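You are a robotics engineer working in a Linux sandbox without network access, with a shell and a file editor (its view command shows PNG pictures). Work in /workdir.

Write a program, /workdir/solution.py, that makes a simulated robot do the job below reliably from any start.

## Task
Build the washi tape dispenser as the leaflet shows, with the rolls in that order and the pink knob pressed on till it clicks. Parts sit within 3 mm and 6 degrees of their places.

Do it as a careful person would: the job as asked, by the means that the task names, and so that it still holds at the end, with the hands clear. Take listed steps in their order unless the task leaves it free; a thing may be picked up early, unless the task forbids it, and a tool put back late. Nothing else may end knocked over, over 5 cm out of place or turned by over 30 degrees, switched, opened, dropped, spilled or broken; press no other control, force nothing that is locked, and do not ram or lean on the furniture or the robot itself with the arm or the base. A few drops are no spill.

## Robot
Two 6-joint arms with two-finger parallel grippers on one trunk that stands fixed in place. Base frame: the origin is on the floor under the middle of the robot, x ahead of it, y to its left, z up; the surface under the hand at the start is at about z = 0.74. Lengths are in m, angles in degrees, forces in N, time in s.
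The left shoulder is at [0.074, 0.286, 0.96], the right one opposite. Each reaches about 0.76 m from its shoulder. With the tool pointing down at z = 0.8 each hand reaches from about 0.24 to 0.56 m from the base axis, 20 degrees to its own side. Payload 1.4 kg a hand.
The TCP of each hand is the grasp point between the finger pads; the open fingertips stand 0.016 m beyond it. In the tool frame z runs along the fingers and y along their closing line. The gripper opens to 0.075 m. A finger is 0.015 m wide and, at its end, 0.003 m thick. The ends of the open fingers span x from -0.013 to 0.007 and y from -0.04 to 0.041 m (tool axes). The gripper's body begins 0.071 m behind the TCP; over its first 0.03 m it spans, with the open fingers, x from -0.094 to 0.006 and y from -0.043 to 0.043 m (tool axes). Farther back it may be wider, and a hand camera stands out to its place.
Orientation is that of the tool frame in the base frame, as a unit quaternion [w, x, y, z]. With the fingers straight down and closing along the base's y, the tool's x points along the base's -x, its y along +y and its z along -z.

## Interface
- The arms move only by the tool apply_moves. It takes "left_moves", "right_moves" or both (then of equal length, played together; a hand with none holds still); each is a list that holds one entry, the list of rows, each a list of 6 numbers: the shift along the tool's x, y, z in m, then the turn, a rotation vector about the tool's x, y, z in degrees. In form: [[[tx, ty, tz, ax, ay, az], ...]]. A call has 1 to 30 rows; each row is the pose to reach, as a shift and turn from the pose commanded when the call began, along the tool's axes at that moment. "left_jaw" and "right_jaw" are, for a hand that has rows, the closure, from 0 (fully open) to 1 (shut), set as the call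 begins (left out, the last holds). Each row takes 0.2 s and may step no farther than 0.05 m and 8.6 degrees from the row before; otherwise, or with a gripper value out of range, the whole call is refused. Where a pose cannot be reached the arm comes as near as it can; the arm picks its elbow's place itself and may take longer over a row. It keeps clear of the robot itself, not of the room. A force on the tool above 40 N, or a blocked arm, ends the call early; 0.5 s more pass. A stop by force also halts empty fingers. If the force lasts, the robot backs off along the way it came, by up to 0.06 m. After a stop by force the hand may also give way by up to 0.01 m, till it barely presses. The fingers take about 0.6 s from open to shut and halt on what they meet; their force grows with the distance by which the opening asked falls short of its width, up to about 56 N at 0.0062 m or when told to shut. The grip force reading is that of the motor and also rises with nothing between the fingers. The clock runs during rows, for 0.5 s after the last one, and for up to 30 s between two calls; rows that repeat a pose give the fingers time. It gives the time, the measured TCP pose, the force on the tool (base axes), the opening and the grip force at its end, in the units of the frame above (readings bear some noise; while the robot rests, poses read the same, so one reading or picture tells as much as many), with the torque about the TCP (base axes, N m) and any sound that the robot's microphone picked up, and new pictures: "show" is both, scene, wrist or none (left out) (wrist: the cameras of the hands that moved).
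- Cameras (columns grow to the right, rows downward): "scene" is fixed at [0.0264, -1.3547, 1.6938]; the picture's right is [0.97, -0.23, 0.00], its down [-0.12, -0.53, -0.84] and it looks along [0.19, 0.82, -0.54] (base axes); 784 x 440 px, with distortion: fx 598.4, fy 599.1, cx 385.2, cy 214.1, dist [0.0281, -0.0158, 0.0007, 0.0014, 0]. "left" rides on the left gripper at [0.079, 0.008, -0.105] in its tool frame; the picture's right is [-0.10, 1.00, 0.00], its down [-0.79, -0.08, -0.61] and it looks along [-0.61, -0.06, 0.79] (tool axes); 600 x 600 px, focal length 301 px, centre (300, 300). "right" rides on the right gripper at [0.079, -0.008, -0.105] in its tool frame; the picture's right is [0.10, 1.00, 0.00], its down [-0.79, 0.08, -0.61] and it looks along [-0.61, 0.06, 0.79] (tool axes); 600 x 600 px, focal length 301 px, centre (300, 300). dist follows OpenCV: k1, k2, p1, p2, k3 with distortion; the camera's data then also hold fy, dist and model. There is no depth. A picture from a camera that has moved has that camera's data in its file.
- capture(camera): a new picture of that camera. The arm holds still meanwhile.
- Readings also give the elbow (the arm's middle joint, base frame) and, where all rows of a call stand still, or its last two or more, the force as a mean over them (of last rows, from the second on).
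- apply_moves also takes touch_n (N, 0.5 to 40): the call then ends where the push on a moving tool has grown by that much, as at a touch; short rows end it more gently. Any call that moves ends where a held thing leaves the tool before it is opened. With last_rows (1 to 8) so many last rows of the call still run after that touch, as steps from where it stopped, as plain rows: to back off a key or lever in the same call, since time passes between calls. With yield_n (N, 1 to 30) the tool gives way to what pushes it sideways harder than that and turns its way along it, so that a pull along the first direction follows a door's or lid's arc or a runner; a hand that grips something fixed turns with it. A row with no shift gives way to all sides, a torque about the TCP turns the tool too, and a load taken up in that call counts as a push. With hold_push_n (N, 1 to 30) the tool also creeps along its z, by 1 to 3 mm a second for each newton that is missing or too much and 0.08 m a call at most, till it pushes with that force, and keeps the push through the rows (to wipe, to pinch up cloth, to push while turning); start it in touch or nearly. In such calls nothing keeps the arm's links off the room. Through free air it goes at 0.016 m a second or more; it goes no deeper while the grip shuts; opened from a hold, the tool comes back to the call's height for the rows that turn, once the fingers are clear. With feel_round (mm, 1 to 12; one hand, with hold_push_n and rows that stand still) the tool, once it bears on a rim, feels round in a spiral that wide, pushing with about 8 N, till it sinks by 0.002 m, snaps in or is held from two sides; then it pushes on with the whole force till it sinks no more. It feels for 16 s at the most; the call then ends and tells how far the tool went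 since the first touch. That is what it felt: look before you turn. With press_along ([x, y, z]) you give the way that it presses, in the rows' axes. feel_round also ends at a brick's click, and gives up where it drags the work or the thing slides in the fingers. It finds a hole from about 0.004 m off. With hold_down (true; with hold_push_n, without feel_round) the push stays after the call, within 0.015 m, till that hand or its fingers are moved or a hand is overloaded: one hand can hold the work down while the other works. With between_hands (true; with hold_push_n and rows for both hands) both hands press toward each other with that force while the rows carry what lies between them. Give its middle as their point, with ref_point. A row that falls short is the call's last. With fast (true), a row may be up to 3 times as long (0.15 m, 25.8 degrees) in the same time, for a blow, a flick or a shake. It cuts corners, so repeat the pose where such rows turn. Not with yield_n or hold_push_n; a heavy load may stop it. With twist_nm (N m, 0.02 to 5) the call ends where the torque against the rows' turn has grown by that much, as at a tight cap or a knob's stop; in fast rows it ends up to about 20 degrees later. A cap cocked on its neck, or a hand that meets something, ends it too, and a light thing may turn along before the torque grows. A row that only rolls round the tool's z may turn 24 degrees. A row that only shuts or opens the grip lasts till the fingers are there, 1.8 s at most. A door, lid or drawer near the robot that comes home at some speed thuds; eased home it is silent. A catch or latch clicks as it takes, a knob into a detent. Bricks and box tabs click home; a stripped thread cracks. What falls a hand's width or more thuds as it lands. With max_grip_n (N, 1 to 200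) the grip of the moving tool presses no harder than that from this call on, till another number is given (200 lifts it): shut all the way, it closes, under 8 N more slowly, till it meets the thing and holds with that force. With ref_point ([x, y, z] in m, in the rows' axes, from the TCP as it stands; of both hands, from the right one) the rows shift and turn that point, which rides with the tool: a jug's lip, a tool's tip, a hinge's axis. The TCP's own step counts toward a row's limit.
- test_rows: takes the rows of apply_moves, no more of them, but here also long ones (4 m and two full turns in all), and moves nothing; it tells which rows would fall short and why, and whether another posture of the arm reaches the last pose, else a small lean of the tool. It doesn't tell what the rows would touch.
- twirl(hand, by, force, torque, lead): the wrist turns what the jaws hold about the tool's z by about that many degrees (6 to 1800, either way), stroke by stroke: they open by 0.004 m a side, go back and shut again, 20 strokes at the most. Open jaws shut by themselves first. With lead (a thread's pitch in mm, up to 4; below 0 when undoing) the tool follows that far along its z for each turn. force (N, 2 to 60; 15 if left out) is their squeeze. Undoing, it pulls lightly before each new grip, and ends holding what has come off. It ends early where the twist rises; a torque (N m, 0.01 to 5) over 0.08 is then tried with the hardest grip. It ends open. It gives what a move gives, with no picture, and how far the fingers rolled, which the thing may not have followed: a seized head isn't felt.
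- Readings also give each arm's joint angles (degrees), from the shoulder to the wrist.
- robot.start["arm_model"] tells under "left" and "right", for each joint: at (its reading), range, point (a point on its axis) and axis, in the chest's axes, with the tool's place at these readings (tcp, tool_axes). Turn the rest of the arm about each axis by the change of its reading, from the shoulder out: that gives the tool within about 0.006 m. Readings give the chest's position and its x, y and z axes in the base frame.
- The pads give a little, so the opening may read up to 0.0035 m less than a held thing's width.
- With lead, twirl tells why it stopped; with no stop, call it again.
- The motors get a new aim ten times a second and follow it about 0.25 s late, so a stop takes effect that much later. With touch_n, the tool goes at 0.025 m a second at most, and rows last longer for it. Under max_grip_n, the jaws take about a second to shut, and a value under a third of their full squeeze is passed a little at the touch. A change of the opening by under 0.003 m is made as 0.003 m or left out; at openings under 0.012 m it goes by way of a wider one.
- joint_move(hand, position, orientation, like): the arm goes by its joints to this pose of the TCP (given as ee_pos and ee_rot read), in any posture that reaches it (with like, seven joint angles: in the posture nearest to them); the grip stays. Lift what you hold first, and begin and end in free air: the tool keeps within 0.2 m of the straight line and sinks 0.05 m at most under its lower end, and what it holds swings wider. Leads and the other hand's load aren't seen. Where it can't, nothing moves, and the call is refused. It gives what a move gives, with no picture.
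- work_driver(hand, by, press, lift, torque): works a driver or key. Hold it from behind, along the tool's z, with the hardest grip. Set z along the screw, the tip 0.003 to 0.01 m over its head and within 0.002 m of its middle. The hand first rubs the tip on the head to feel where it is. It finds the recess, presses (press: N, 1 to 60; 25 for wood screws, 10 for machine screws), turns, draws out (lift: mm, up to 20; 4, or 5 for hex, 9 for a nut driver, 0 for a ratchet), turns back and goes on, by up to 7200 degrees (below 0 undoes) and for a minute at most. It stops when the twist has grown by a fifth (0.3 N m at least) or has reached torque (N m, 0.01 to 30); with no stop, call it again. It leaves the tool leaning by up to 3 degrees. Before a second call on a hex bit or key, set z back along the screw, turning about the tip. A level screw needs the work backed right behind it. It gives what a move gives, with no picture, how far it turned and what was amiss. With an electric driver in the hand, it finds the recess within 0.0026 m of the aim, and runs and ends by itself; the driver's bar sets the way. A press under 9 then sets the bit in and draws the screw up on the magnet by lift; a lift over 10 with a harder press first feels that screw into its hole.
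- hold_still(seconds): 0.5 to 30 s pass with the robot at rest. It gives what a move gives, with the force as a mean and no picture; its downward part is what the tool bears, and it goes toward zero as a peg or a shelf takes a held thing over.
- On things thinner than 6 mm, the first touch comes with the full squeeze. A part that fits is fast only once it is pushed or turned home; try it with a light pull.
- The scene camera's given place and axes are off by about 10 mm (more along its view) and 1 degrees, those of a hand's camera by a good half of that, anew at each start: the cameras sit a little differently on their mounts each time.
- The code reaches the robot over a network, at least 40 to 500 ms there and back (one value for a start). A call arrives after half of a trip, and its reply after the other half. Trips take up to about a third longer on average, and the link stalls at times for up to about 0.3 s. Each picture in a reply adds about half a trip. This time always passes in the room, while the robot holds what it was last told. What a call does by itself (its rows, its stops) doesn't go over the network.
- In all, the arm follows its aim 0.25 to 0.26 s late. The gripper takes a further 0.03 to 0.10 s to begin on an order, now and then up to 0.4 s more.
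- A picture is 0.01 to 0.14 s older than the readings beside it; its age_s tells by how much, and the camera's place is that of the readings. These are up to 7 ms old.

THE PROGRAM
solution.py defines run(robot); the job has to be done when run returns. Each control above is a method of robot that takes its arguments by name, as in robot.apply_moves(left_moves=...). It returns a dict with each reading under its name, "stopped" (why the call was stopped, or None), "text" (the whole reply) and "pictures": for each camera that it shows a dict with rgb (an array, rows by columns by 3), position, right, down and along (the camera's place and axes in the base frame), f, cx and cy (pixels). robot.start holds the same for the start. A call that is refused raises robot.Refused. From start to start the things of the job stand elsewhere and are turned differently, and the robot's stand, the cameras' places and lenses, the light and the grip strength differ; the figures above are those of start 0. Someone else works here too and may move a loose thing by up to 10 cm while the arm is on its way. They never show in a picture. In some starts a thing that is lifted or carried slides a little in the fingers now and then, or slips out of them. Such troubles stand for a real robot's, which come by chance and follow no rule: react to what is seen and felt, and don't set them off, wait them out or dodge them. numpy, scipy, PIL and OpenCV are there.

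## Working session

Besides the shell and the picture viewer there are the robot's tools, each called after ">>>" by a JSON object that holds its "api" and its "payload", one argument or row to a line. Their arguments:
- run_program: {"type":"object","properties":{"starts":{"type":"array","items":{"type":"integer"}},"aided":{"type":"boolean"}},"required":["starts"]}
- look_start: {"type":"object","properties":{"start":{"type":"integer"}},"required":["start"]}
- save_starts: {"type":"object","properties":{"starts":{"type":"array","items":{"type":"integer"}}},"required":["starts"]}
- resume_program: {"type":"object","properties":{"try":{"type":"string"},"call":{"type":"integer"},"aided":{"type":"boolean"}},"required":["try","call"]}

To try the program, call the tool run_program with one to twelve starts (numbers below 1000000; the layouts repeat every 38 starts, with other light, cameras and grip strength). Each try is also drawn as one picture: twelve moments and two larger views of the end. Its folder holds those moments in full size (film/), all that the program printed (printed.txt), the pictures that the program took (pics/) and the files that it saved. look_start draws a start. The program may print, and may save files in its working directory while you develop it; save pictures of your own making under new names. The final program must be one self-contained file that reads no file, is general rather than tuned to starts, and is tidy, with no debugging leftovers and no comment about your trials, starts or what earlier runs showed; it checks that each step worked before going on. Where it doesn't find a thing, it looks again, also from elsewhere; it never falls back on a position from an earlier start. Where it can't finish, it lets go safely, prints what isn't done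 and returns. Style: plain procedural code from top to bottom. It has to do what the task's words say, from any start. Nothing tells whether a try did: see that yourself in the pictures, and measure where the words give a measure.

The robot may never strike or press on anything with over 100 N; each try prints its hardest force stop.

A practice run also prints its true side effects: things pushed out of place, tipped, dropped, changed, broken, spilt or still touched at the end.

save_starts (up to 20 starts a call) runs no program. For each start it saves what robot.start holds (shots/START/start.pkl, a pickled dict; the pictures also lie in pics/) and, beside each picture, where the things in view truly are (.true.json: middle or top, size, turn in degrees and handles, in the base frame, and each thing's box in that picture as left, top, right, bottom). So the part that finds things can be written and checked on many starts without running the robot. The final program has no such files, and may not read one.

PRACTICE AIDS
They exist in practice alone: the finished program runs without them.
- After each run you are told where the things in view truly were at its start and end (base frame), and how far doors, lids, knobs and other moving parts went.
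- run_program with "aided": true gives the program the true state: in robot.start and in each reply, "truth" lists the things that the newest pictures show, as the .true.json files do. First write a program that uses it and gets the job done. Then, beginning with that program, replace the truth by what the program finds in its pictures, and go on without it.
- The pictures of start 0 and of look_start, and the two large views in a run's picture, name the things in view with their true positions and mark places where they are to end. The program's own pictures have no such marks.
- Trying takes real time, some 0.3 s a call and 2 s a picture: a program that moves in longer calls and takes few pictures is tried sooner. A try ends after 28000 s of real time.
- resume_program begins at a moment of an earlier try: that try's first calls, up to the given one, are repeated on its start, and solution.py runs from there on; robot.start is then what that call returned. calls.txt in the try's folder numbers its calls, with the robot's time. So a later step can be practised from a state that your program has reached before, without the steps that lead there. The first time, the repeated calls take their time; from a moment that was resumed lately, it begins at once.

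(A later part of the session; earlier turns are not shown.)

View /workdir/v/m.jpg

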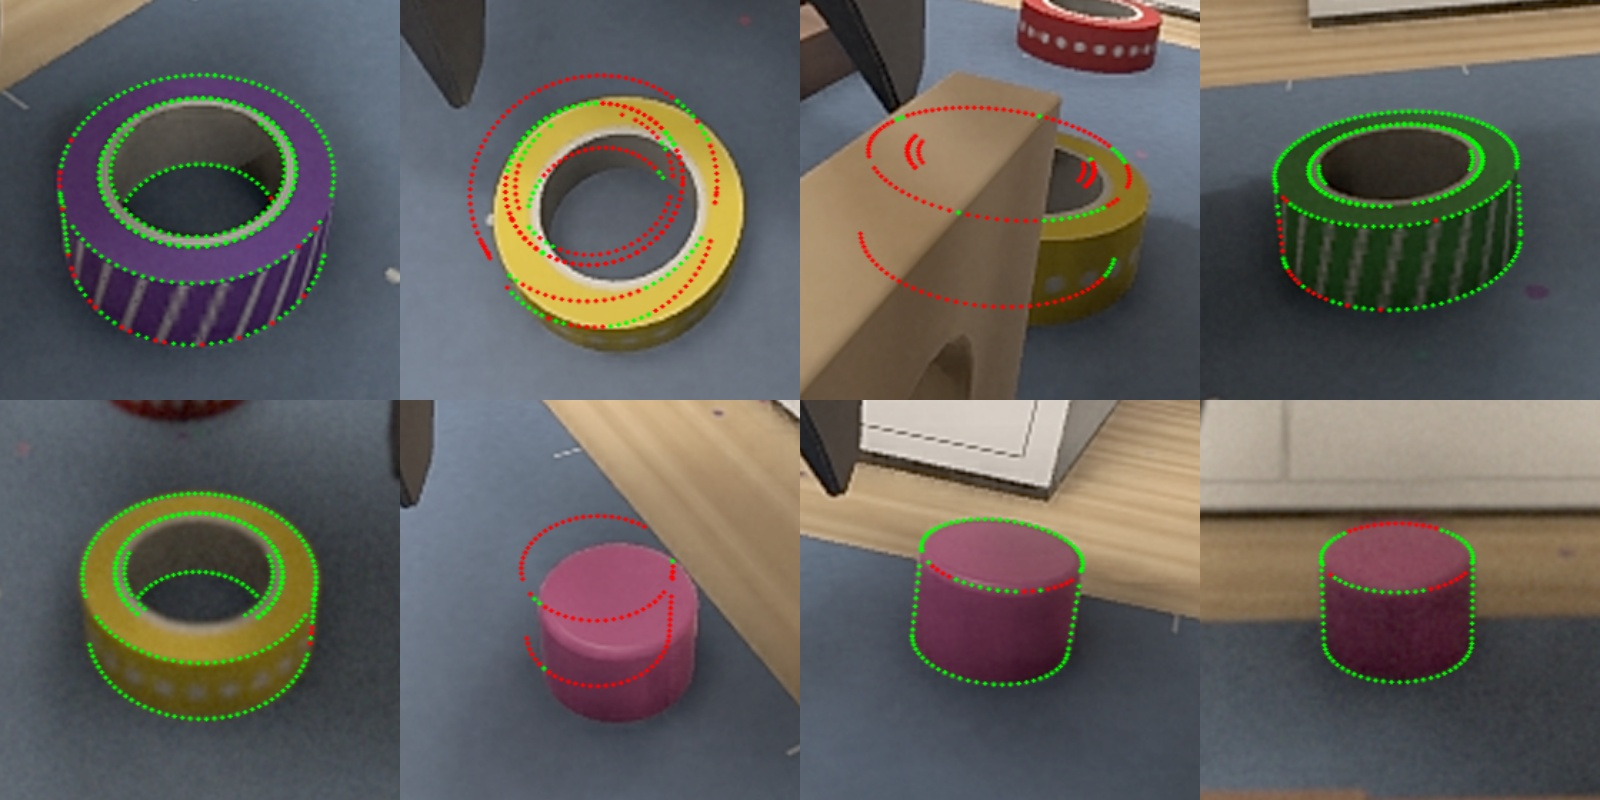

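```bash
cd /workdir; cat > /tmp/j.py <<'E'
import cv2,numpy as np,pickle
ref=cv2.imread('runs/003_start0/pics/008_right.png')[::-1,::-1]
ims=[]
for s in range(38):
    best=None
    for c in ['scene','left','right']:
        im=cv2.imread(f'shots/{s}/pics/000_{c}.png')
        if c!='scene': im=im[::-1,::-1].copy()
        f=im.astype(float); L=f.mean(2); sat=(f.max(2)-f.min(2))/(f.max(2)+1)
        w=((L>0.75*np.percentile(L,97))&(sat<0.25)).astype(np.uint8)
        w=cv2.morphologyEx(w,cv2.MORPH_CLOSE,np.ones((25,25)))
        hsv=cv2.cvtColor(im,cv2.COLOR_BGR2HSV)
        g=((hsv[...,0]>35)&(hsv[...,0]<85)&(hsv[...,1]>70)&(w>0)).astype(np.float32); b=((hsv[...,0]>100)&(hsv[...,0]<150)&(hsv[...,1]>80)&(w>0)).astype(np.float32); r=(((hsv[...,0]<5)|(hsv[...,0]>172))&(hsv[...,1]>130)&(w>0)).astype(np.float32)
        sc=np.minimum(np.minimum(cv2.blur(g,(41,41)),cv2.blur(b,(41,41))),cv2.blur(r,(41,41))); y,x=np.unravel_index(cv2.GaussianBlur(sc,(0,0),5).argmax(),sc.shape)
        if best is None or sc[y,x]>best[0]: best=(sc[y,x],cv2.copyMakeBorder(im,60,60,60,60,0)[y+15:y+105,x+15:x+105])
    im=cv2.resize(best[1],(225,225),interpolation=cv2.INTER_CUBIC); cv2.putText(im,str(s),(2,16),0,0.6,(255,0,0),2); ims.append(im)
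ims+=[0*ims[0]]*2
cv2.imwrite('v/m.jpg',np.vstack([np.hstack(ims[i:i+8]) for i in range(0,40,8)]),[cv2.IMWRITE_JPEG_QUALITY,95])
E
python3 /tmp/j.py
```

```text
(no output)
```

View /workdir/v/m.jpg

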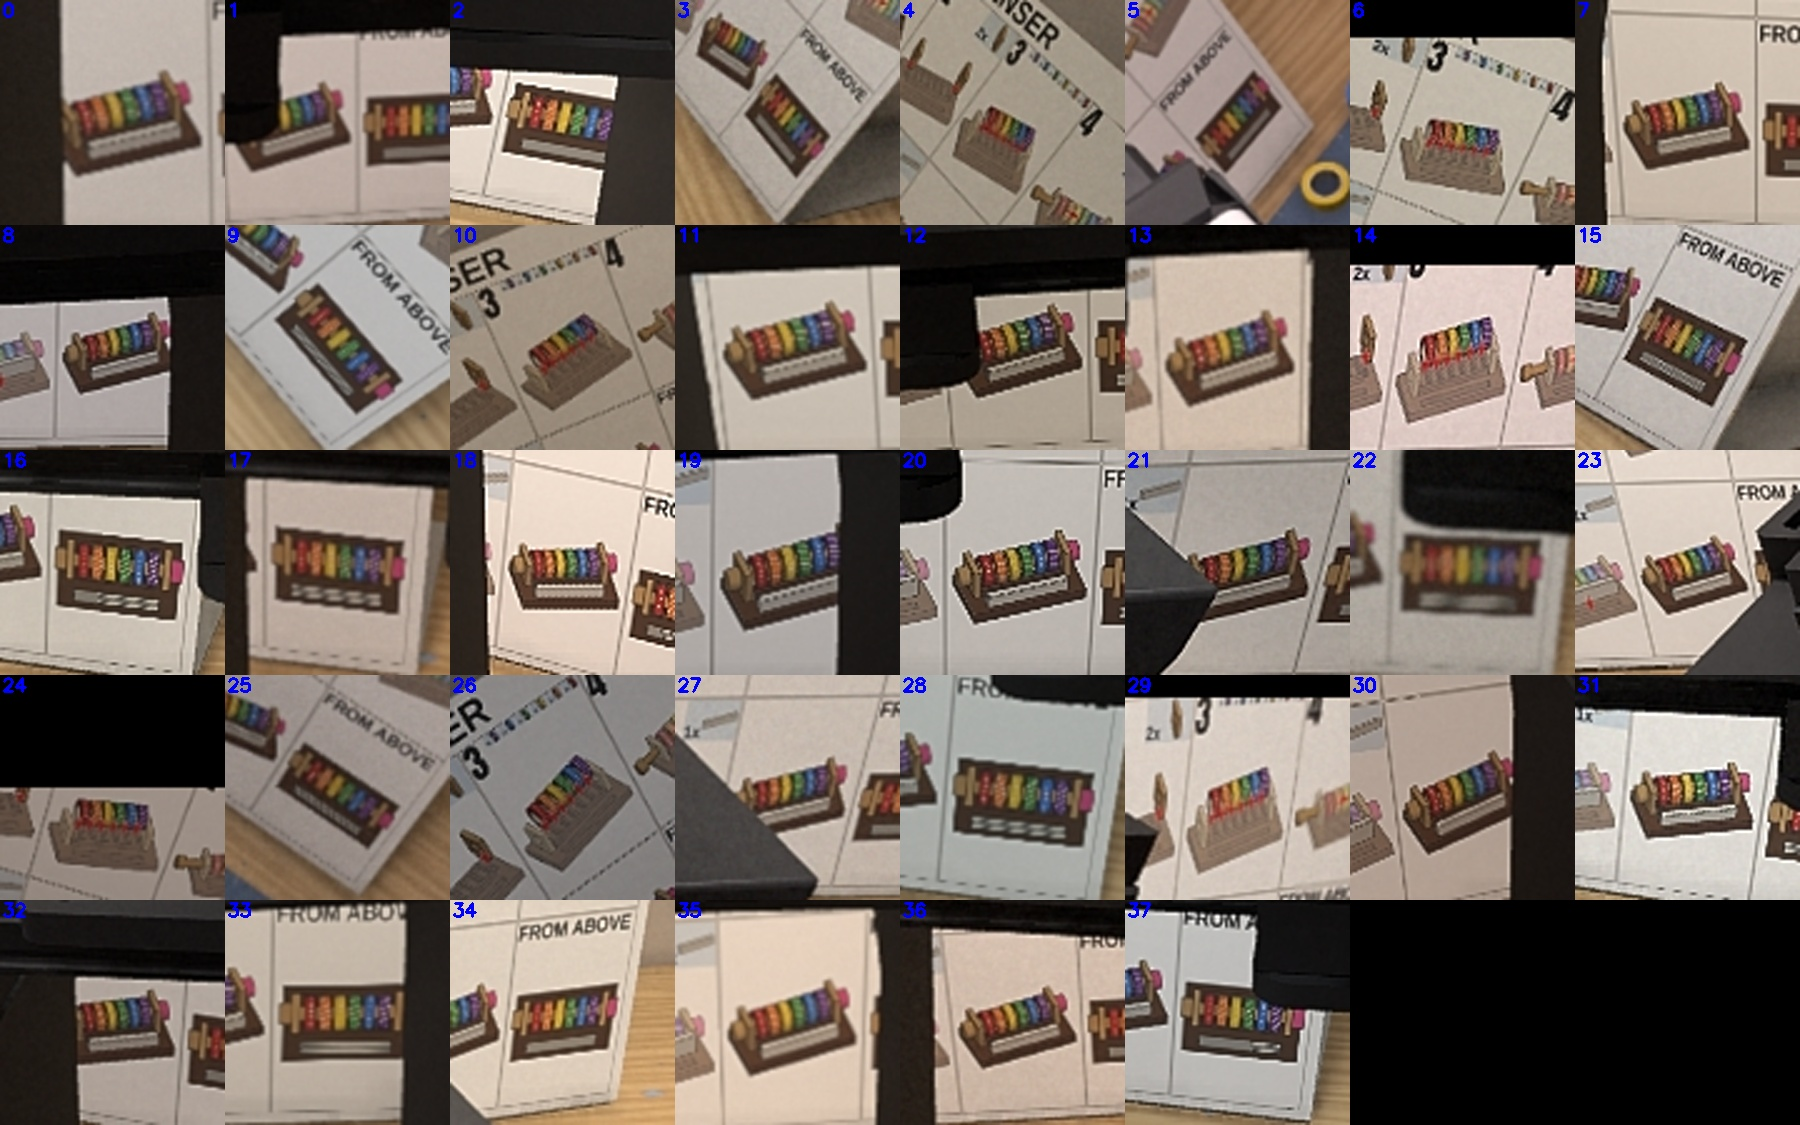

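```bash
cd /workdir; ls; wc -l *.py; cat kin.py; cat dev.py
```

```text
__pycache__
ba.py
cal.py
crop.py
dev.py
e.py
fing.py
fing2.py
geo2.py
geo3.py
kin.py
mont.py
parts.py
pics
runs
shots
solution.py
start0
v
vis.py
   27 ba.py
   46 cal.py
   17 crop.py
   59 dev.py
   30 e.py
   35 fing.py
   65 fing2.py
   29 geo2.py
   26 geo3.py
   46 kin.py
   14 mont.py
   17 parts.py
   31 solution.py
  139 vis.py
  581 total
import numpy as np
from scipy.spatial.transform import Rotation as Rot
def rotv(v): return Rot.from_rotvec(v).as_matrix()
def logr(R): return Rot.from_matrix(R).as_rotvec()
def quat(R):
    q=Rot.from_matrix(R).as_quat(); return [float(q[3]),float(q[0]),float(q[1]),float(q[2])]
def mat(q): return Rot.from_quat([q[1],q[2],q[3],q[0]]).as_matrix()
def pose(R=np.eye(3),p=(0,0,0)):
    T=np.eye(4);T[:3,:3]=R;T[:3,3]=p;return T
def inv(T):
    return pose(T[:3,:3].T,-T[:3,:3].T@T[:3,3])
def Rz(a): return rotv([0,0,np.radians(a)])
def Ry(a): return rotv([0,np.radians(a),0])
def Rx(a): return rotv([np.radians(a),0,0])
DOWN=np.diag([-1.,1,-1])
def ori(yaw=0,pitch=0,roll=0): return Rz(yaw)@Ry(-pitch)@Rx(roll)@DOWN
J=[0,1,3,4,5,6]
def axrot(a,t):
    K=np.array([[0,-a[2],a[1]],[a[2],0,-a[0]],[-a[1],a[0],0]])
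    return np.eye(3)+np.sin(t)*K+(1-np.cos(t))*K@K
class Arm:
    def __init__(s,st,h):
        m=st['arm_model'][h]; c=np.array(st['chest position'])
        s.q0=np.radians(np.array(m['at'])[J]); s.lim=np.radians(np.array(m['range'])[J])
        s.pt=np.array(m['point'])[J]+c; s.ax=np.array(m['axis'])[J]; s.ax/=np.linalg.norm(s.ax,axis=1)[:,None]
        u,_,vt=np.linalg.svd(np.array(m['tool_axes']).T)
        s.T0=pose(u@vt,np.array(m['tcp'])+c)
    def fk(s,q,full=False):
        R=np.eye(3);p=np.zeros(3);A=[];P=[]
        for i in range(6):
            A.append(R@s.ax[i]);P.append(R@s.pt[i]+p)
            r=axrot(s.ax[i],q[i]-s.q0[i]); p=p+R@(s.pt[i]-r@s.pt[i]); R=R@r
        T=pose(R,p)@s.T0
        if not full: return T
        A=np.array(A);P=np.array(P)
        return T,np.vstack([np.cross(A,T[:3,3]-P).T,A.T]),P
    def ik(s,T,q=None,it=40):
        q=s.q0.copy() if q is None else q.copy()
        for _ in range(it):
            C,Jm,_p=s.fk(q,True)
            e=np.r_[T[:3,3]-C[:3,3],0.2*logr(T[:3,:3]@C[:3,:3].T)]
            if np.linalg.norm(e)<1e-4: return q,0.
            Jm[3:]*=0.2
            d=np.linalg.solve(Jm.T@Jm+1e-4*np.eye(6),Jm.T@e)
            q=np.clip(q+d*min(1,0.5/abs(d).max()),s.lim[:,0],s.lim[:,1])
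        return q,np.linalg.norm(e)
import sys,pickle,cv2,os
sys.path.insert(0,'/workdir')
from kin import *
np.set_printoptions(precision=4,suppress=True,linewidth=170)
class Rig:
    def __init__(s,robot):
        s.r=robot; s.st=robot.start; s.last=robot.start; s.n=0
        st=robot.start if 'arm_model' in robot.start else pickle.load(open('/workdir/shots/0/start.pkl','rb'))
        s.arm={h:Arm(st,h) for h in ('left','right')}
        s.cmd={h:s.tcp(h) for h in s.arm}
        s.truth={}
    def tcp(s,h): return pose(mat(s.last[h+'_ee_rot']),s.last[h+'_ee_pos'])
    def q(s,h): return np.radians(np.array(s.last[h+'_joint angles'])[J])
    def rows(s,h,Ts,**k):
        for i in range(0,len(Ts),30):
            C=inv(s.cmd[h]); rows=[]
            for T in Ts[i:i+30]:
                D=C@T; rows.append([float(x) for x in np.r_[D[:3,3],np.degrees(logr(D[:3,:3]))]])
            s.last=s.r.apply_moves(**{h+'_moves':[rows]},**k)
            if s.last['stopped']:
                print('STOP',s.last['stopped']); s.cmd[h]=s.tcp(h); return False
            s.cmd[h]=Ts[i:i+30][-1]
            extra=[l for l in s.last['text'].split('\n') if not l.startswith(('left_','right_','chest','clock'))]
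            if extra: print('TEXT',extra)
            if abs(s.err(h)[:3]).max()>9 and not k.get('keep'): print('resync',s.err(h)); s.cmd[h]=s.tcp(h)
        return True
    def line(s,h,T,step=0.04,hold=0,**k):
        A=s.cmd[h]; d=T[:3,3]-A[:3,3]; w=logr(T[:3,:3]@A[:3,:3].T)
        n=int(max(np.linalg.norm(d)/step,np.degrees(np.linalg.norm(w))/8))+1
        return s.rows(h,[pose(rotv(w*i/n)@A[:3,:3],A[:3,3]+d*i/n) for i in range(1,n+1)]+[T]*hold,**k)
    def solve(s,h,T):
        best=None
        for q0 in [s.q(h),np.radians([20,40,90,40,90,0])]:
            q,e=s.arm[h].ik(T,q0)
            if e<1e-3: return q
        return None
    def joints(s,h,T,**k):
        a=s.arm[h]; q1=s.solve(h,T)
        if q1 is None: print('unreachable',h,T[:3,3]); return False
        q0=a.ik(s.cmd[h],s.q(h))[0]
        n=1
        while True:
            Ts=[s.cmd[h]]+[a.fk(q0+(q1-q0)*i/n) for i in range(1,n)]+[T]
            if all(np.linalg.norm(A[:3,3]-B[:3,3])<0.047 and np.degrees(np.linalg.norm(logr(A[:3,:3].T@B[:3,:3])))<8.2 for A,B in zip(Ts,Ts[1:])): break
            n+=1
        return s.rows(h,Ts[1:],**k)
    def hop(s,h,T,z=0.88):
        if s.solve(h,T) is None: print('unreachable',h,T[:3,3]); return False
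        A=s.cmd[h].copy(); A[2,3]=max(A[2,3],z); B=T.copy(); B[2,3]=max(B[2,3],z)
        return s.line(h,A) and s.joints(h,B) and s.line(h,T,hold=1)
    def jaw(s,h,v,**k): return s.rows(h,[s.cmd[h]]*3,**{h+'_jaw':v},**k)
    def snap(s,h,tag=''):
        r=s.r.capture(camera=h); p=r['pictures'][h]
        d=dict(pic=p,hand=h,tag=tag,truth=r.get('truth'),read={k:v for k,v in s.last.items() if k not in('pictures','truth','text')})
        pickle.dump(d,open(f's{s.n:03d}.pkl','wb')); cv2.imwrite(f's{s.n:03d}.png',p['rgb'][...,::-1]); s.n+=1
        return p
    def err(s,h):
        T=s.tcp(h); return np.r_[(T[:3,3]-s.cmd[h][:3,3])*1000,np.degrees(logr(T[:3,:3]@s.cmd[h][:3,:3].T))].round(2)
def at(p,R,off): return pose(R,np.array(p)-R@np.array(off))
```

```bash
cd /workdir; cat vis.py; cat parts.py
```

```text
import numpy as np, cv2
from kin import *
MM=1e-3
def box(x0,x1,y0,y1,z0,z1):
    lo,hi=np.array([x0,y0,z0])*MM,np.array([x1,y1,z1])*MM
    lines=[]
    for k in range(3):
        i,j=(k+1)%3,(k+2)%3
        for u in (lo,hi):
            for v in (lo,hi):
                a=lo.copy();a[i],a[j]=u[i],v[j];b=a.copy();b[k]=hi[k];lines.append((a,b))
    return dict(A=np.vstack([np.eye(3),-np.eye(3)]),b=np.r_[hi,-lo],lines=lines,round=None)
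def drum(r,y0,y1,n=32):
    t=np.arange(n)*2*np.pi/n
    A=np.vstack([np.c_[np.cos(t),0*t,np.sin(t)],[0,1,0],[0,-1,0]])
    return dict(A=A,b=np.r_[np.full(n,r),y1,-y0]*MM,lines=[],round=np.array([r,y0,y1])*MM)
def hull(pts):
    from scipy.spatial import ConvexHull
    pts=np.array(pts,float)*MM; H=ConvexHull(pts); E=H.equations; lines=[]
    for i,(s,nb) in enumerate(zip(H.simplices,H.neighbors)):
        for k,j in enumerate(nb):
            if j>i and E[i,:3]@E[j,:3]<0.999: lines.append(tuple(sorted(np.delete(s,k))))
    lines=[tuple(pts[list(l)]) for l in sorted(lines)]
    E=np.unique(E.round(7),axis=0)
    return dict(A=E[:,:3],b=-E[:,3],lines=lines,round=None)
def solid(shape,colour,*holes,shade=1.): return dict(shape=shape,colour=np.log(np.array(colour,float)),holes=holes,shade=shade)
def span(shape,o,d,grow=0.):
    den=d@shape['A'].T; den[abs(den)<1e-9]=1e-9
    t=(shape['b']+grow-shape['A']@o)/den
    ti=np.where(den<0,t,-np.inf); to=np.where(den>0,t,np.inf)
    return ti.max(1),to.min(1),ti.argmax(1),to.argmin(1)
def cast(scene,eye,dirs):
    """scene: [(solids,T)] -> depth, log colour, owner"""
    depth=np.full(len(dirs),np.inf); col=np.tile(np.log([150.,140,130]),(len(dirs),1)); own=np.full(len(dirs),-1)
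    for n,(solids,T) in enumerate(scene):
        R=T[:3,:3]; o=R.T@(eye-T[:3,3]); d=dirs@R
        for s in solids:
            t0,t1,k,_=span(s['shape'],o,d)
            i=np.flatnonzero((t0<t1)&(t0>0)&(t0<depth))
            if not len(i): continue
            t,N=t0[i],s['shape']['A'][k[i]]
            for h in s['holes']:
                h0,h1,_,hk=span(h,o,d[i],1e-6)
                m=(h0<=t)&(t<h1); t=np.where(m,h1,t); N=np.where(m[:,None],-h['A'][hk],N)
            m=(t<t1[i])&(t<depth[i]); i=i[m]
            depth[i]=t[m]; own[i]=n
            col[i]=s['colour']+s['shade']*np.log(np.interp(N[m]@R[2],[-1,0,1],[0.4,0.55,1]))[:,None]
    return depth,col,own
def outline(solids,eye,gap):
    """sample points and tangents of all edges, in the part's frame"""
    P,Tn=[],[]
    def line(a,b):
        L=np.linalg.norm(b-a); n=max(1,int(L/gap))
        P.append(a+(b-a)*((np.arange(n)+0.5)/n)[:,None]); Tn.append(np.tile((b-a)/L,(n,1)))
    for s in solids:
        for sh in (s['shape'],*s['holes']):
            for a,b in sh['lines']: line(a,b)
            if sh['round'] is not None:
                r,y0,y1=sh['round']; n=int(2*np.pi*r/gap)+4; t=np.arange(n)*2*np.pi/n
                for y in (y0,y1):
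                    P.append(np.c_[r*np.cos(t),0*t+y,r*np.sin(t)]); Tn.append(np.c_[-np.sin(t),0*t,np.cos(t)])
                D=np.hypot(eye[0],eye[2])
                if D>r and sh is s['shape']:
                    for sg in (1,-1):
                        t=np.arctan2(eye[2],eye[0])+sg*np.arccos(r/D)
                        line(np.array([r*np.cos(t),y0,r*np.sin(t)]),np.array([r*np.cos(t),y1,r*np.sin(t)]))
    return np.vstack(P),np.vstack(Tn)
def cam_pose(p):
    u,_,vt=np.linalg.svd(np.c_[p['right'],p['down'],p['along']]); return pose(u@vt,p['position'])
def apply(T,P): return P@T[:3,:3].T+T[:3,3]
def pix(pic,Pc): return Pc[...,:2]/Pc[...,2:]*pic['f']+[pic['cx']-0.5,pic['cy']-0.5]
def rays(pic,uv):
    d=np.concatenate([(uv-[pic['cx']-0.5,pic['cy']-0.5])/pic['f'],np.ones(uv.shape[:-1]+(1,))],-1); return d/np.linalg.norm(d,axis=-1,keepdims=True)
def edges(pic,C,solids,T,others,gap=0.002,least=0.25,side=1.5):
    """visible contrast edges: points (part frame), image normals, expected log colour step"""
    X=inv(C)@T; P,Tn=outline(solids,inv(X)[:3,3],gap)
    Pc=apply(X,P); k=Pc[:,2]>0.03; P,Tn,Pc=P[k],Tn[k],Pc[k]
    uv=pix(pic,Pc); t=pix(pic,apply(X,P+Tn*1e-4))-uv; L=np.linalg.norm(t,axis=1)
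    k=(uv>4).all(1)&(uv<595).all(1)&(L>0.2*1e-4*pic['f']/Pc[:,2]); P,Pc,uv,t=P[k],Pc[k],uv[k],t[k]/L[k,None]
    n=np.c_[-t[:,1],t[:,0]]
    scene=[(solids,T)]+others
    d0=cast(scene,C[:3,3],rays(pic,uv)@C[:3,:3].T)[0]
    k=d0>np.linalg.norm(Pc,axis=1)-0.001; P,uv,n=P[k],uv[k],n[k]
    off=np.array([-2*side,-side*0.5,side*0.5,2*side])
    d,c,o=cast(scene,C[:3,3],rays(pic,(uv[None]+off[:,None,None]*n).reshape(-1,2))@C[:3,:3].T)
    c=c.reshape(4,-1,3); o=o.reshape(4,-1)
    D=c[2]-c[1]; s=np.linalg.norm(D,axis=1)
    k=(s>least)&((o[1]==0)|(o[2]==0))&(np.linalg.norm(c[3]-c[2],axis=1)<0.5*s)&(np.linalg.norm(c[1]-c[0],axis=1)<0.5*s)
    return P[k],n[k],D[k]
def respond(img,uv,n,D,reach):
    s=np.arange(-reach-1,reach+2,dtype=np.float32); t=np.c_[n[:,1],-n[:,0]]
    prof=0
    for w in (-1.5,0,1.5):
        g=(uv[:,None]+w*t[:,None]+s[None,:,None]*n[:,None]).astype(np.float32)
        prof=prof+cv2.remap(img,g,None,cv2.INTER_LINEAR,borderMode=cv2.BORDER_REPLICATE)/3
    level=cv2.blur(prof,(9,1),borderType=cv2.BORDER_REPLICATE)[:,1:-1] if reach>5 else prof.mean(1,keepdims=True)
    G=(prof[:,2:]-prof[:,:-2])/(level+8)
    Dn=D-0.8*D.mean(1,keepdims=True); Dn/=np.linalg.norm(Dn,axis=1,keepdims=True)
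    norm=np.linalg.norm(G,axis=2)
    return np.sqrt(np.maximum(np.einsum('nlc,nc->nl',G,Dn),0)*norm),norm
def peaks(along,norm,reach):
    s=np.arange(-reach,reach+1.)
    a,b,c=along[:,:-2],along[:,1:-1],along[:,2:]
    ok=(b>a)&(b>=c)&(b>0.06)&(b>0.45*norm[:,1:-1])
    return s[1:-1]+np.where(ok,0.5*(a-c)/np.minimum(a-2*b+c,-1e-6),0),np.where(ok,b,0)
def twist(x): return pose(rotv(x[3:]),x[:3])
def untwist(T): return np.r_[T[:3,3],logr(T[:3,:3])]
def jac(pic,X,P,n):
    Pc=apply(X,P); z=Pc[:,2:]
    g=np.c_[n*pic['f']/z,-(n*Pc[:,:2]).sum(1,keepdims=True)*pic['f']/z**2]@X[:3,:3]
    return np.c_[g,np.cross(P,g)]
def fit(pic,C,solids,T0,others,sigma,reaches=(16,6,3),T=None,gap=0.002):
    img=pic.setdefault('img',cv2.GaussianBlur(pic['rgb'].astype(np.float32),(0,0),0.6))
    T=T0 if T is None else T; W=np.diag(1/np.array(sigma,float)**2)
    for reach in reaches:
        P,n,D=edges(pic,C,solids,T,others,gap)
        if len(P)<8: return dict(T=T0,H=0*W,share=0,n=0)
        uv=pix(pic,apply(inv(C)@T,P))
        at,val=peaks(*respond(img,uv,n,D,reach),reach)
        val=np.minimum(val/(0.35*np.linalg.norm(D,axis=1,keepdims=True)),1)
        for wide in np.geomspace(reach*0.7,max(1,reach/6),6):
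            X=inv(C)@T; now=((pix(pic,apply(X,P))-uv)*n).sum(1)
            e=at-now[:,None]; sc=val/(1+(e/wide)**2)**2; j=sc.argmax(1); i=np.arange(len(P))
            e,w=e[i,j],sc[i,j]/max(1,wide)**2
            Jm=jac(pic,X,P,n); H=Jm.T@(Jm*w[:,None])
            T=T@twist(np.linalg.solve(H+W,Jm.T@(w*e)-W@untwist(inv(T0)@T)))
    good=(abs(e)<1.2)&(val[i,j]>0.2)
    return dict(T=T,H=H,share=good.mean(),n=int(good.sum()),P=P,nn=n,e=e,w=w,good=good,at=uv+n*at[i,j][:,None],rms=float(np.sqrt(np.mean(e[good]**2))) if good.any() else 9)
def draw(pic,C,res,scale=2,im=None,gam=0.7):
    if im is None:
        im=cv2.resize(pic['rgb'][...,::-1],None,fx=scale,fy=scale,interpolation=cv2.INTER_CUBIC); im=(255*(im/255.)**gam).astype(np.uint8)
    if 'P' in res:
      for u,g in zip(pix(pic,apply(inv(C)@res['T'],res['P'])),res['good']):
        cv2.circle(im,tuple(((u+0.5)*scale*16-8).astype(int).tolist()),16,(0,255,0) if g else (0,0,255),-1,cv2.LINE_AA,4)
    return im
def render(pic,C,scene,step=2):
    g=np.stack(np.meshgrid(np.arange(0,600,step),np.arange(0,600,step)),-1).astype(float)
    d,c,o=cast(scene,C[:3,3],rays(pic,g.reshape(-1,2))@C[:3,:3].T)
    return np.clip(np.exp(c),0,255).reshape(g.shape[0],-1,3).astype(np.uint8)
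from vis import *
WAL=(115,80,62); BLUE=(68,82,105); WOOD=(185,145,95)
BASE=[solid(box(-50,50,-92,92,0,15.8),WAL,box(-40.4,-25.7,-65.4,65.4,3.8,15.8),*[box(-1.3,29.5,s*73-5.35,s*73+5.35,3.8,15.8) for s in (1,-1)])]
BASE+=[solid(box(14.1+a,14.1+b,-64.8,64.8,15.8,25),WAL) for a,b in ((19.8,25.8),(-25.8,-19.8))]
BASE+=[solid(box(-5.7,33.9,k*21-2,k*21+2,15.8,27.3),WAL) for k in range(-3,4)]
BOARD=[solid(box(-211,119,-400,400,-6,0),BLUE)]
def coarse(p,C,solids,T,others,R=48,rolls=(-8,-4,0,4,8)):
    img=cv2.GaussianBlur(p['rgb'].astype(np.float32),(0,0),2.5); L=np.log(img+8); gx=cv2.Sobel(L,-1,1,0)/8; gy=cv2.Sobel(L,-1,0,1)/8
    P,n,D=edges(p,C,solids,T,others,0.005); Dn=D/np.linalg.norm(D,axis=1,keepdims=True); best=(-9,None)
    S=np.stack(np.meshgrid(*[np.arange(-R,R+1,3)]*2),-1).reshape(-1,1,2)
    for a in rolls:
        X=inv(C)@T; X[:3,:3]=rotv(np.radians(a)*X[:3,3]/np.linalg.norm(X[:3,3]))@X[:3,:3]
        u=np.clip(pix(p,apply(X,P))+S,0,599).astype(int)
        s=np.clip(((gx[u[...,1],u[...,0]]*n[:,:1]+gy[u[...,1],u[...,0]]*n[:,1:])*Dn).sum(2),0,0.06).mean(1)
        k=s.argmax()
        if s[k]>best[0]: X[:2,3]+=S[k,0]*X[2,3]/p['f']; best=(s[k],C@X)
    return best[1]
```

```bash
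cd /workdir; cat cal.py; cat fing2.py; cat solution.py
```

```text
exec(open('/workdir/ba.py').read())
from parts import *
import glob
from scipy.optimize import least_squares
def load(run,start):
    st=pickle.load(open(f'shots/{start}/start.pkl','rb')); arms={h:Arm(st,h) for h in('left','right')}; V=[]
    for f in sorted(glob.glob(f'runs/{run}/s*.pkl')):
        d=pickle.load(open(f,'rb')); h=d['hand']; r=d['read']; d['f']=f
        d['C0']=cam_pose(d['pic']); d['tcp']=pose(mat(r[h+'_ee_rot']),r[h+'_ee_pos'])
        d['q']=np.radians(np.array(r[h+'_joint angles'])[J]); d['arm']=arms[h]
        V.append(d)
    for h in arms:
        W=[v for v in V if v['hand']==h]
        if not W: continue
        M=[inv(v['tcp'])@v['C0'] for v in W]; M0=M[0]@twist(np.mean([untwist(inv(M[0])@m) for m in M],0))
        for v in W: v['M']=M0; v['q']=v['arm'].ik(v['C0']@inv(M0),v['q'])[0]
    return V
MASS=[(1,0.5,1.5),(2,0.5,1.0),(3,0.5,0.4),(4,0.5,0.4)]
def grav(v):
    T,Jm,P=v['arm'].fk(v['q'],True); A=Jm[3:].T
    pts=[(1,(P[1]+P[2])/2,1.4),(2,(P[2]+P[3])/2,1.0),(3,(P[3]+P[4])/2,0.45),(4,P[5],0.4),(5,T[:3,3]+T[:3,:3]@[-0.04,0,-0.09],0.7)]
    return np.array([sum(np.cross(c-P[j],[0,0,-9.81*m])@A[j] for k,c,m in pts if k>=j) for j in range(6)])
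def model(v,x):
    if 'tau' not in v: v['tau']=grav(v)
    return pose(rotv(x[21:24]),x[18:21])@v['arm'].fk(v['q']+x[:6]+x[12:18]*v['tau']+x[24:30]*np.sin(v['q'])+x[30:36]*np.cos(v['q']))@v['M']@twist(x[6:12])
def calib(V,sig,show=True):
    sig=np.array(sig,float)
    def res(x): return np.concatenate([untwist(inv(model(v,x*sig))@v['Ct'])/([0.001]*3+[0.005]*3) for v in V]+[x])
    x=least_squares(res,np.zeros(len(sig)),method='lm').x*sig
    E=np.array([np.r_[((v['Ct']@inv(v['M']))[:3,3]-(model(v,x)@inv(v['M']))[:3,3])*1000,np.degrees(logr(v['Ct'][:3,:3]@model(v,x)[:3,:3].T))] for v in V])
    if show: print('dq',np.degrees(x[:6]).round(2),'mount',(x[6:12]*([1000]*3+[57.3]*3)).round(1),'k',np.degrees(x[12:18]).round(2),'base',(x[18:24]*([1000]*3+[57.3]*3)).round(1),np.degrees(x[24:]).round(1),'\n   rms',E.std(0).round(2))
    return x,E
def SIG(k=0,b=0,h=0): return [0.05]*6+[0.005]*3+[0.015]*3+[k or 1e-9]*6+[b or 1e-9]*6+[h or 1e-9]*12
def measure(V,B,x=None):
    for v in V:
        C=v['C0'] if x is None else model(v,x); p=v['pic']
        T=coarse(p,C,BASE,B,[(BOARD,B)]) if x is None else B
        r=fit(p,C,BASE,B,[(BOARD,T)],[.02]*3+[.1]*3,(16,10,6,3,3),T=T); v['r']=r; v['Ct']=B@inv(r['T'])@C
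    print([round(float(v['r']['share']),2) for v in V])
    return [v for v in V if v['r']['share']>0.7]
if __name__=='__main__':
    B=pose(p=[0.426,0.13,0.746]); V=load('004_start5',5)[:14]
    G=measure(V,B); x,E=calib(G,SIG())
    G=measure(V,B,x)
    for s in (SIG(),SIG(0.01),SIG(0.01,0.01),SIG(0.01,0.01,0.02)): x,E=calib(G,s)
    print(calib(G,SIG(0.01))[1].round(2))
exec(open('/workdir/fing.py').read().split("if __name__")[0])
# polylines on the +y finger: inner back edge -> tip -> outer front edge
V0=np.array([(-46,2,-29),(-25,.4,-7),(-6,0,16),(5.5,0,16),(5.7,2.6,16),(5.7,7.5,-10.8),(5.7,13,-24),(5.7,22,-45)],float)
RK=np.array([8.3,-64.])
def samples(V,RK,w,s0):
    P=[];Tn=[];sg=[]
    for s in (1,-1):
        U=(V+[0,w*500,0])*[1,s,1]*MM
        for i,(a,b) in enumerate(zip(U,U[1:])):
            n=[14,14,4,2,12,14,14][i]; t=(np.arange(n)+0.5)/n
            if i==2 and w<0.05: t=t*0+0.5
            P.append(a+(b-a)*t[:,None]); Tn.append(np.tile((b-a)*s,(n,1)))
    y=s0*(w*500-np.linspace(1,min(17,w*1000-4),10)); P.append(np.c_[0*y+RK[0],y,0*y+RK[1]]*MM); Tn.append(np.tile([0,0.01,0],(10,1)))
    return np.vstack(P),np.vstack(Tn)
def meas(v,T,V,RK,reach):
    pic=v['pic']; img=pic.setdefault('img',cv2.GaussianBlur(pic['rgb'].astype(np.float32),(0,0),0.6))
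    P,Tn=samples(V,RK,v['w'],v['s']); X=inv(v['C'])@T; uv=pix(pic,apply(X,P)); t=pix(pic,apply(X,P+Tn*1e-3))-uv; t/=np.linalg.norm(t,axis=1)[:,None]
    n=np.c_[t[:,1],-t[:,0]]*SGN
    at,val=peaks(*respond(img,uv,n,np.ones((len(P),3)),reach),reach); sc=np.minimum(val/0.5,1)/(1+(at/(reach*.6))**2); j=sc.argmax(1); i=np.arange(len(P))
    return P,n,at[i,j],np.minimum(val[i,j]/0.4,1)*((uv>5)&(uv<594)).all(1),X,uv
SGN=1
if __name__=='__main__':
    groups=[]
    for run,ks,m in (('005_start12',[26,27,28,29],[-4.5,-.2,-8.6,.4,.3,.6]),('005_start12',[59,60,61,62],[6.8,-2.4,-13,-.6,.1,.2]),('005_start2',[26,27,28,29],[-5.6,.3,6.5,.1,0,.1]),('005_start2',[60,61,62,63],[-2.4,-6.2,0,-.1,.4,-.3])):
        vs=[mkview(d['pic'],d['read'],d['hand']) for k in ks for d in [pickle.load(open(f'runs/{run}/s{k:03d}.pkl','rb'))]]
        groups.append(dict(vs=vs,m=m))
    for s in range(0,40):
        st=pickle.load(open(f'shots/{s}/start.pkl','rb'))
        for h in('left','right'): groups.append(dict(vs=[mkview(st['pictures'][h],st,h)]))
    F=pickle.load(open('/tmp/F.pkl','rb'))
    for g in groups:
        v=g['vs'][0]; p=v['pic']; P,Tn=samples(V0,RK,v['w'],v['s']); P,Tn=P[:-10],Tn[:-10]; X=inv(v['C']); Pc=apply(X,P)
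        t=pix(p,apply(X,P+Tn*1e-3))-pix(p,Pc); t/=np.linalg.norm(t,axis=1)[:,None]; n=np.c_[t[:,1],-t[:,0]]
        L=np.log(cv2.GaussianBlur(p['rgb'].astype(np.float32).mean(2),(0,0),2.5)+15); gx=cv2.Sobel(L,-1,1,0)/8; gy=cv2.Sobel(L,-1,0,1)/8
        S=np.stack(np.meshgrid(np.arange(-14,15),np.arange(-14,15),np.arange(-20,21,2)),-1).reshape(-1,1,3)*MM
        u=np.clip(pix(p,Pc+S)+.5,0,599).astype(int); sc=np.clip(gx[u[...,1],u[...,0]]*n[:,0]+gy[u[...,1],u[...,0]]*n[:,1],0,0.1).mean(1)
        g['T']=v['C']@pose(p=S[sc.argmax(),0])@X
    v=groups[0]['vs'][0]; a=meas(v,groups[0]['T'],V0,RK,6)[3].mean(); SGN=-1
    if meas(v,groups[0]['T'],V0,RK,6)[3].mean()<a: SGN=1
    print('SGN',SGN)
    x0=np.r_[V0.ravel(),RK]; x=x0.copy(); sig=np.full(len(x),5.); sig[[8,11,14]]=0.3; sig[[2,5,20,23]]=0.1
    un=lambda x:(x[:-2].reshape(-1,3),x[-2:])
    for it,reach in enumerate([6,6,5,4,4,4,3,3,3,3]):
        A=np.diag(1/sig**2); b=A@(x0-x); keep=[]
        for g in groups:
            v=g['vs'][0]; C=v['C']; Ad=np.zeros((6,6)); m=untwist(inv(C)@inv(g['T'])@C)
            for k in range(6): Ad[:,k]=(untwist(inv(C)@inv(g['T']@twist(np.eye(6)[k]*1e-6))@C)-m)/1e-6
            W=np.diag(1/np.array([.005]*3+[.008]*3)**2); H=Ad.T@W@Ad; h=-Ad.T@W@m; K=np.zeros((len(x),6)); ee=[]
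            for v in g['vs']:
                P,n,e,w,X,uv=meas(v,g['T'],*un(x),reach); w=w/(1+(e/max(0.7,reach/4))**2)**2*0.3; ee.append(e[w>0]); v['dbg']=(uv,e,w)
                Jp=jac(v['pic'],X,P,n); Jg=np.array([(Jp[:,:3]*(samples(*un(x+d*1e-3),v['w'],v['s'])[0]-P)).sum(1)/1e-3 for d in np.eye(len(x))]).T
                H+=Jp.T@(Jp*w[:,None]); h+=Jp.T@(w*e); K+=Jg.T@(Jp*w[:,None]); A+=Jg.T@(Jg*w[:,None]); b+=Jg.T@(w*e)
            A-=K@np.linalg.solve(H,K.T); b-=K@np.linalg.solve(H,h); keep.append((H,h,K)); g['q']=(abs(np.concatenate(ee))<0.6).mean(); g['mm']=m*([1000]*3+[57.3]*3)
        d=np.linalg.solve(A,b); x+=d
        for g,(H,h,K) in zip(groups,keep): g['T']=g['T']@twist(np.linalg.solve(H,h-K.T@d))
    print(un(x)[0].round(1),un(x)[1].round(1)); print(np.array([g['q'] for g in groups]).round(2))
    for g in groups[:4]: print(g['mm'].round(1),g['m'])
    for s in (12,2): print(groups[4+2*s]['mm'].round(1),groups[5+2*s]['mm'].round(1))
    X=np.array([g['mm'] for g in groups[4:] if g['q']>0.8]); print(X.mean(0),X.std(0))
    ims=[]
    for v in groups[0]['vs'][::2]+groups[1]['vs'][::2]:
        im=cv2.resize(v['pic']['rgb'][...,::-1],None,fx=2,fy=2,interpolation=cv2.INTER_CUBIC)
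        for u,e,w in zip(*v['dbg']): cv2.circle(im,tuple(((u+0.5)*32-8).astype(int).tolist()),20,(0,255,0) if abs(e)<0.7 and w else (0,0,255),-1,cv2.LINE_AA,4)
        ims.append(im[::-1,::-1][300:740,150:1050])
    cv2.imwrite('v/m.jpg',np.vstack([np.hstack(ims[:2]),np.hstack(ims[2:])]))
exec(open('/workdir/dev.py').read())
def run(robot):
    g=Rig(robot); rng=np.random.default_rng(1)
    T={}
    for t in robot.start['truth']: T.setdefault(t['name'],[]).append(np.array(t['centre']))
    B=T['dispenser base'][0]
    home={h:pose(ori(0,0),[0.27,s*0.42,0.97]) for h,s in(('left',1),('right',-1))}
    for h in home: g.joints(h,home[h])
    for h,s in(('left',1),('right',-1)):
        n=0
        while n<24:
            R=ori(rng.uniform(-110,70)*s,rng.uniform(-15,45),rng.uniform(-25,25)); d=rng.uniform(0.05,0.2)
            P=at(B+[0,rng.uniform(-0.04,0.04),0],R,[0.03-0.25*(d-0.04),rng.uniform(-0.3,0.3)*d,d])
            cam=P[:3,3]+P[:3,:3]@[0.079,0,-0.105]
            if g.solve(h,P) is None or P[2,3]<0.82 or cam[2]<0.87 or P[0,3]>0.58: continue
            A=P.copy(); A[:3,3]+=[*rng.uniform(-0.02,0.02,2),0.0]
            if g.solve(h,A) is None: continue
            g.hop(h,A,0.86); g.line(h,P,hold=1); g.snap(h,'base'); n+=1
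        for name,views in [('patterned roll',[(0,0),(-50,20),(0,40)]),('end knob',[(0,0),(-50,20),(0,40)])]:
            for yaw,pitch in views:
                p=sorted(T[name],key=lambda c:np.hypot(c[0]-0.45,c[1]-0.3*s))[0]+[0,0,0.012]
                if p[1]*s>0 and g.hop(h,at(p,ori(yaw*s,pitch),[0.015,0,0.03])): g.snap(h,name)
        g.hop(h,home[h])
        g.joints(h,pose(ori(0,40),[0.52,B[1]+s*0.05,0.95]))
        for v in (0,0.25,0.5,0.75,1):
            g.jaw(h,v); g.jaw(h,v); g.snap(h,'jaw'); print(g.last[h+'_gripper_width'])
        g.jaw(h,0)
        g.joints(h,home[h])
    g.joints('left',pose(ori(-90,70),[0.38,0.17,1.0]))
    for yaw,pitch in [(0,0),(60,0),(90,0),(90,45),(-30,0),(20,30)]:
        if g.joints('right',pose(ori(yaw,pitch),[0.38,-0.06,0.90])): g.snap('left','other')
```

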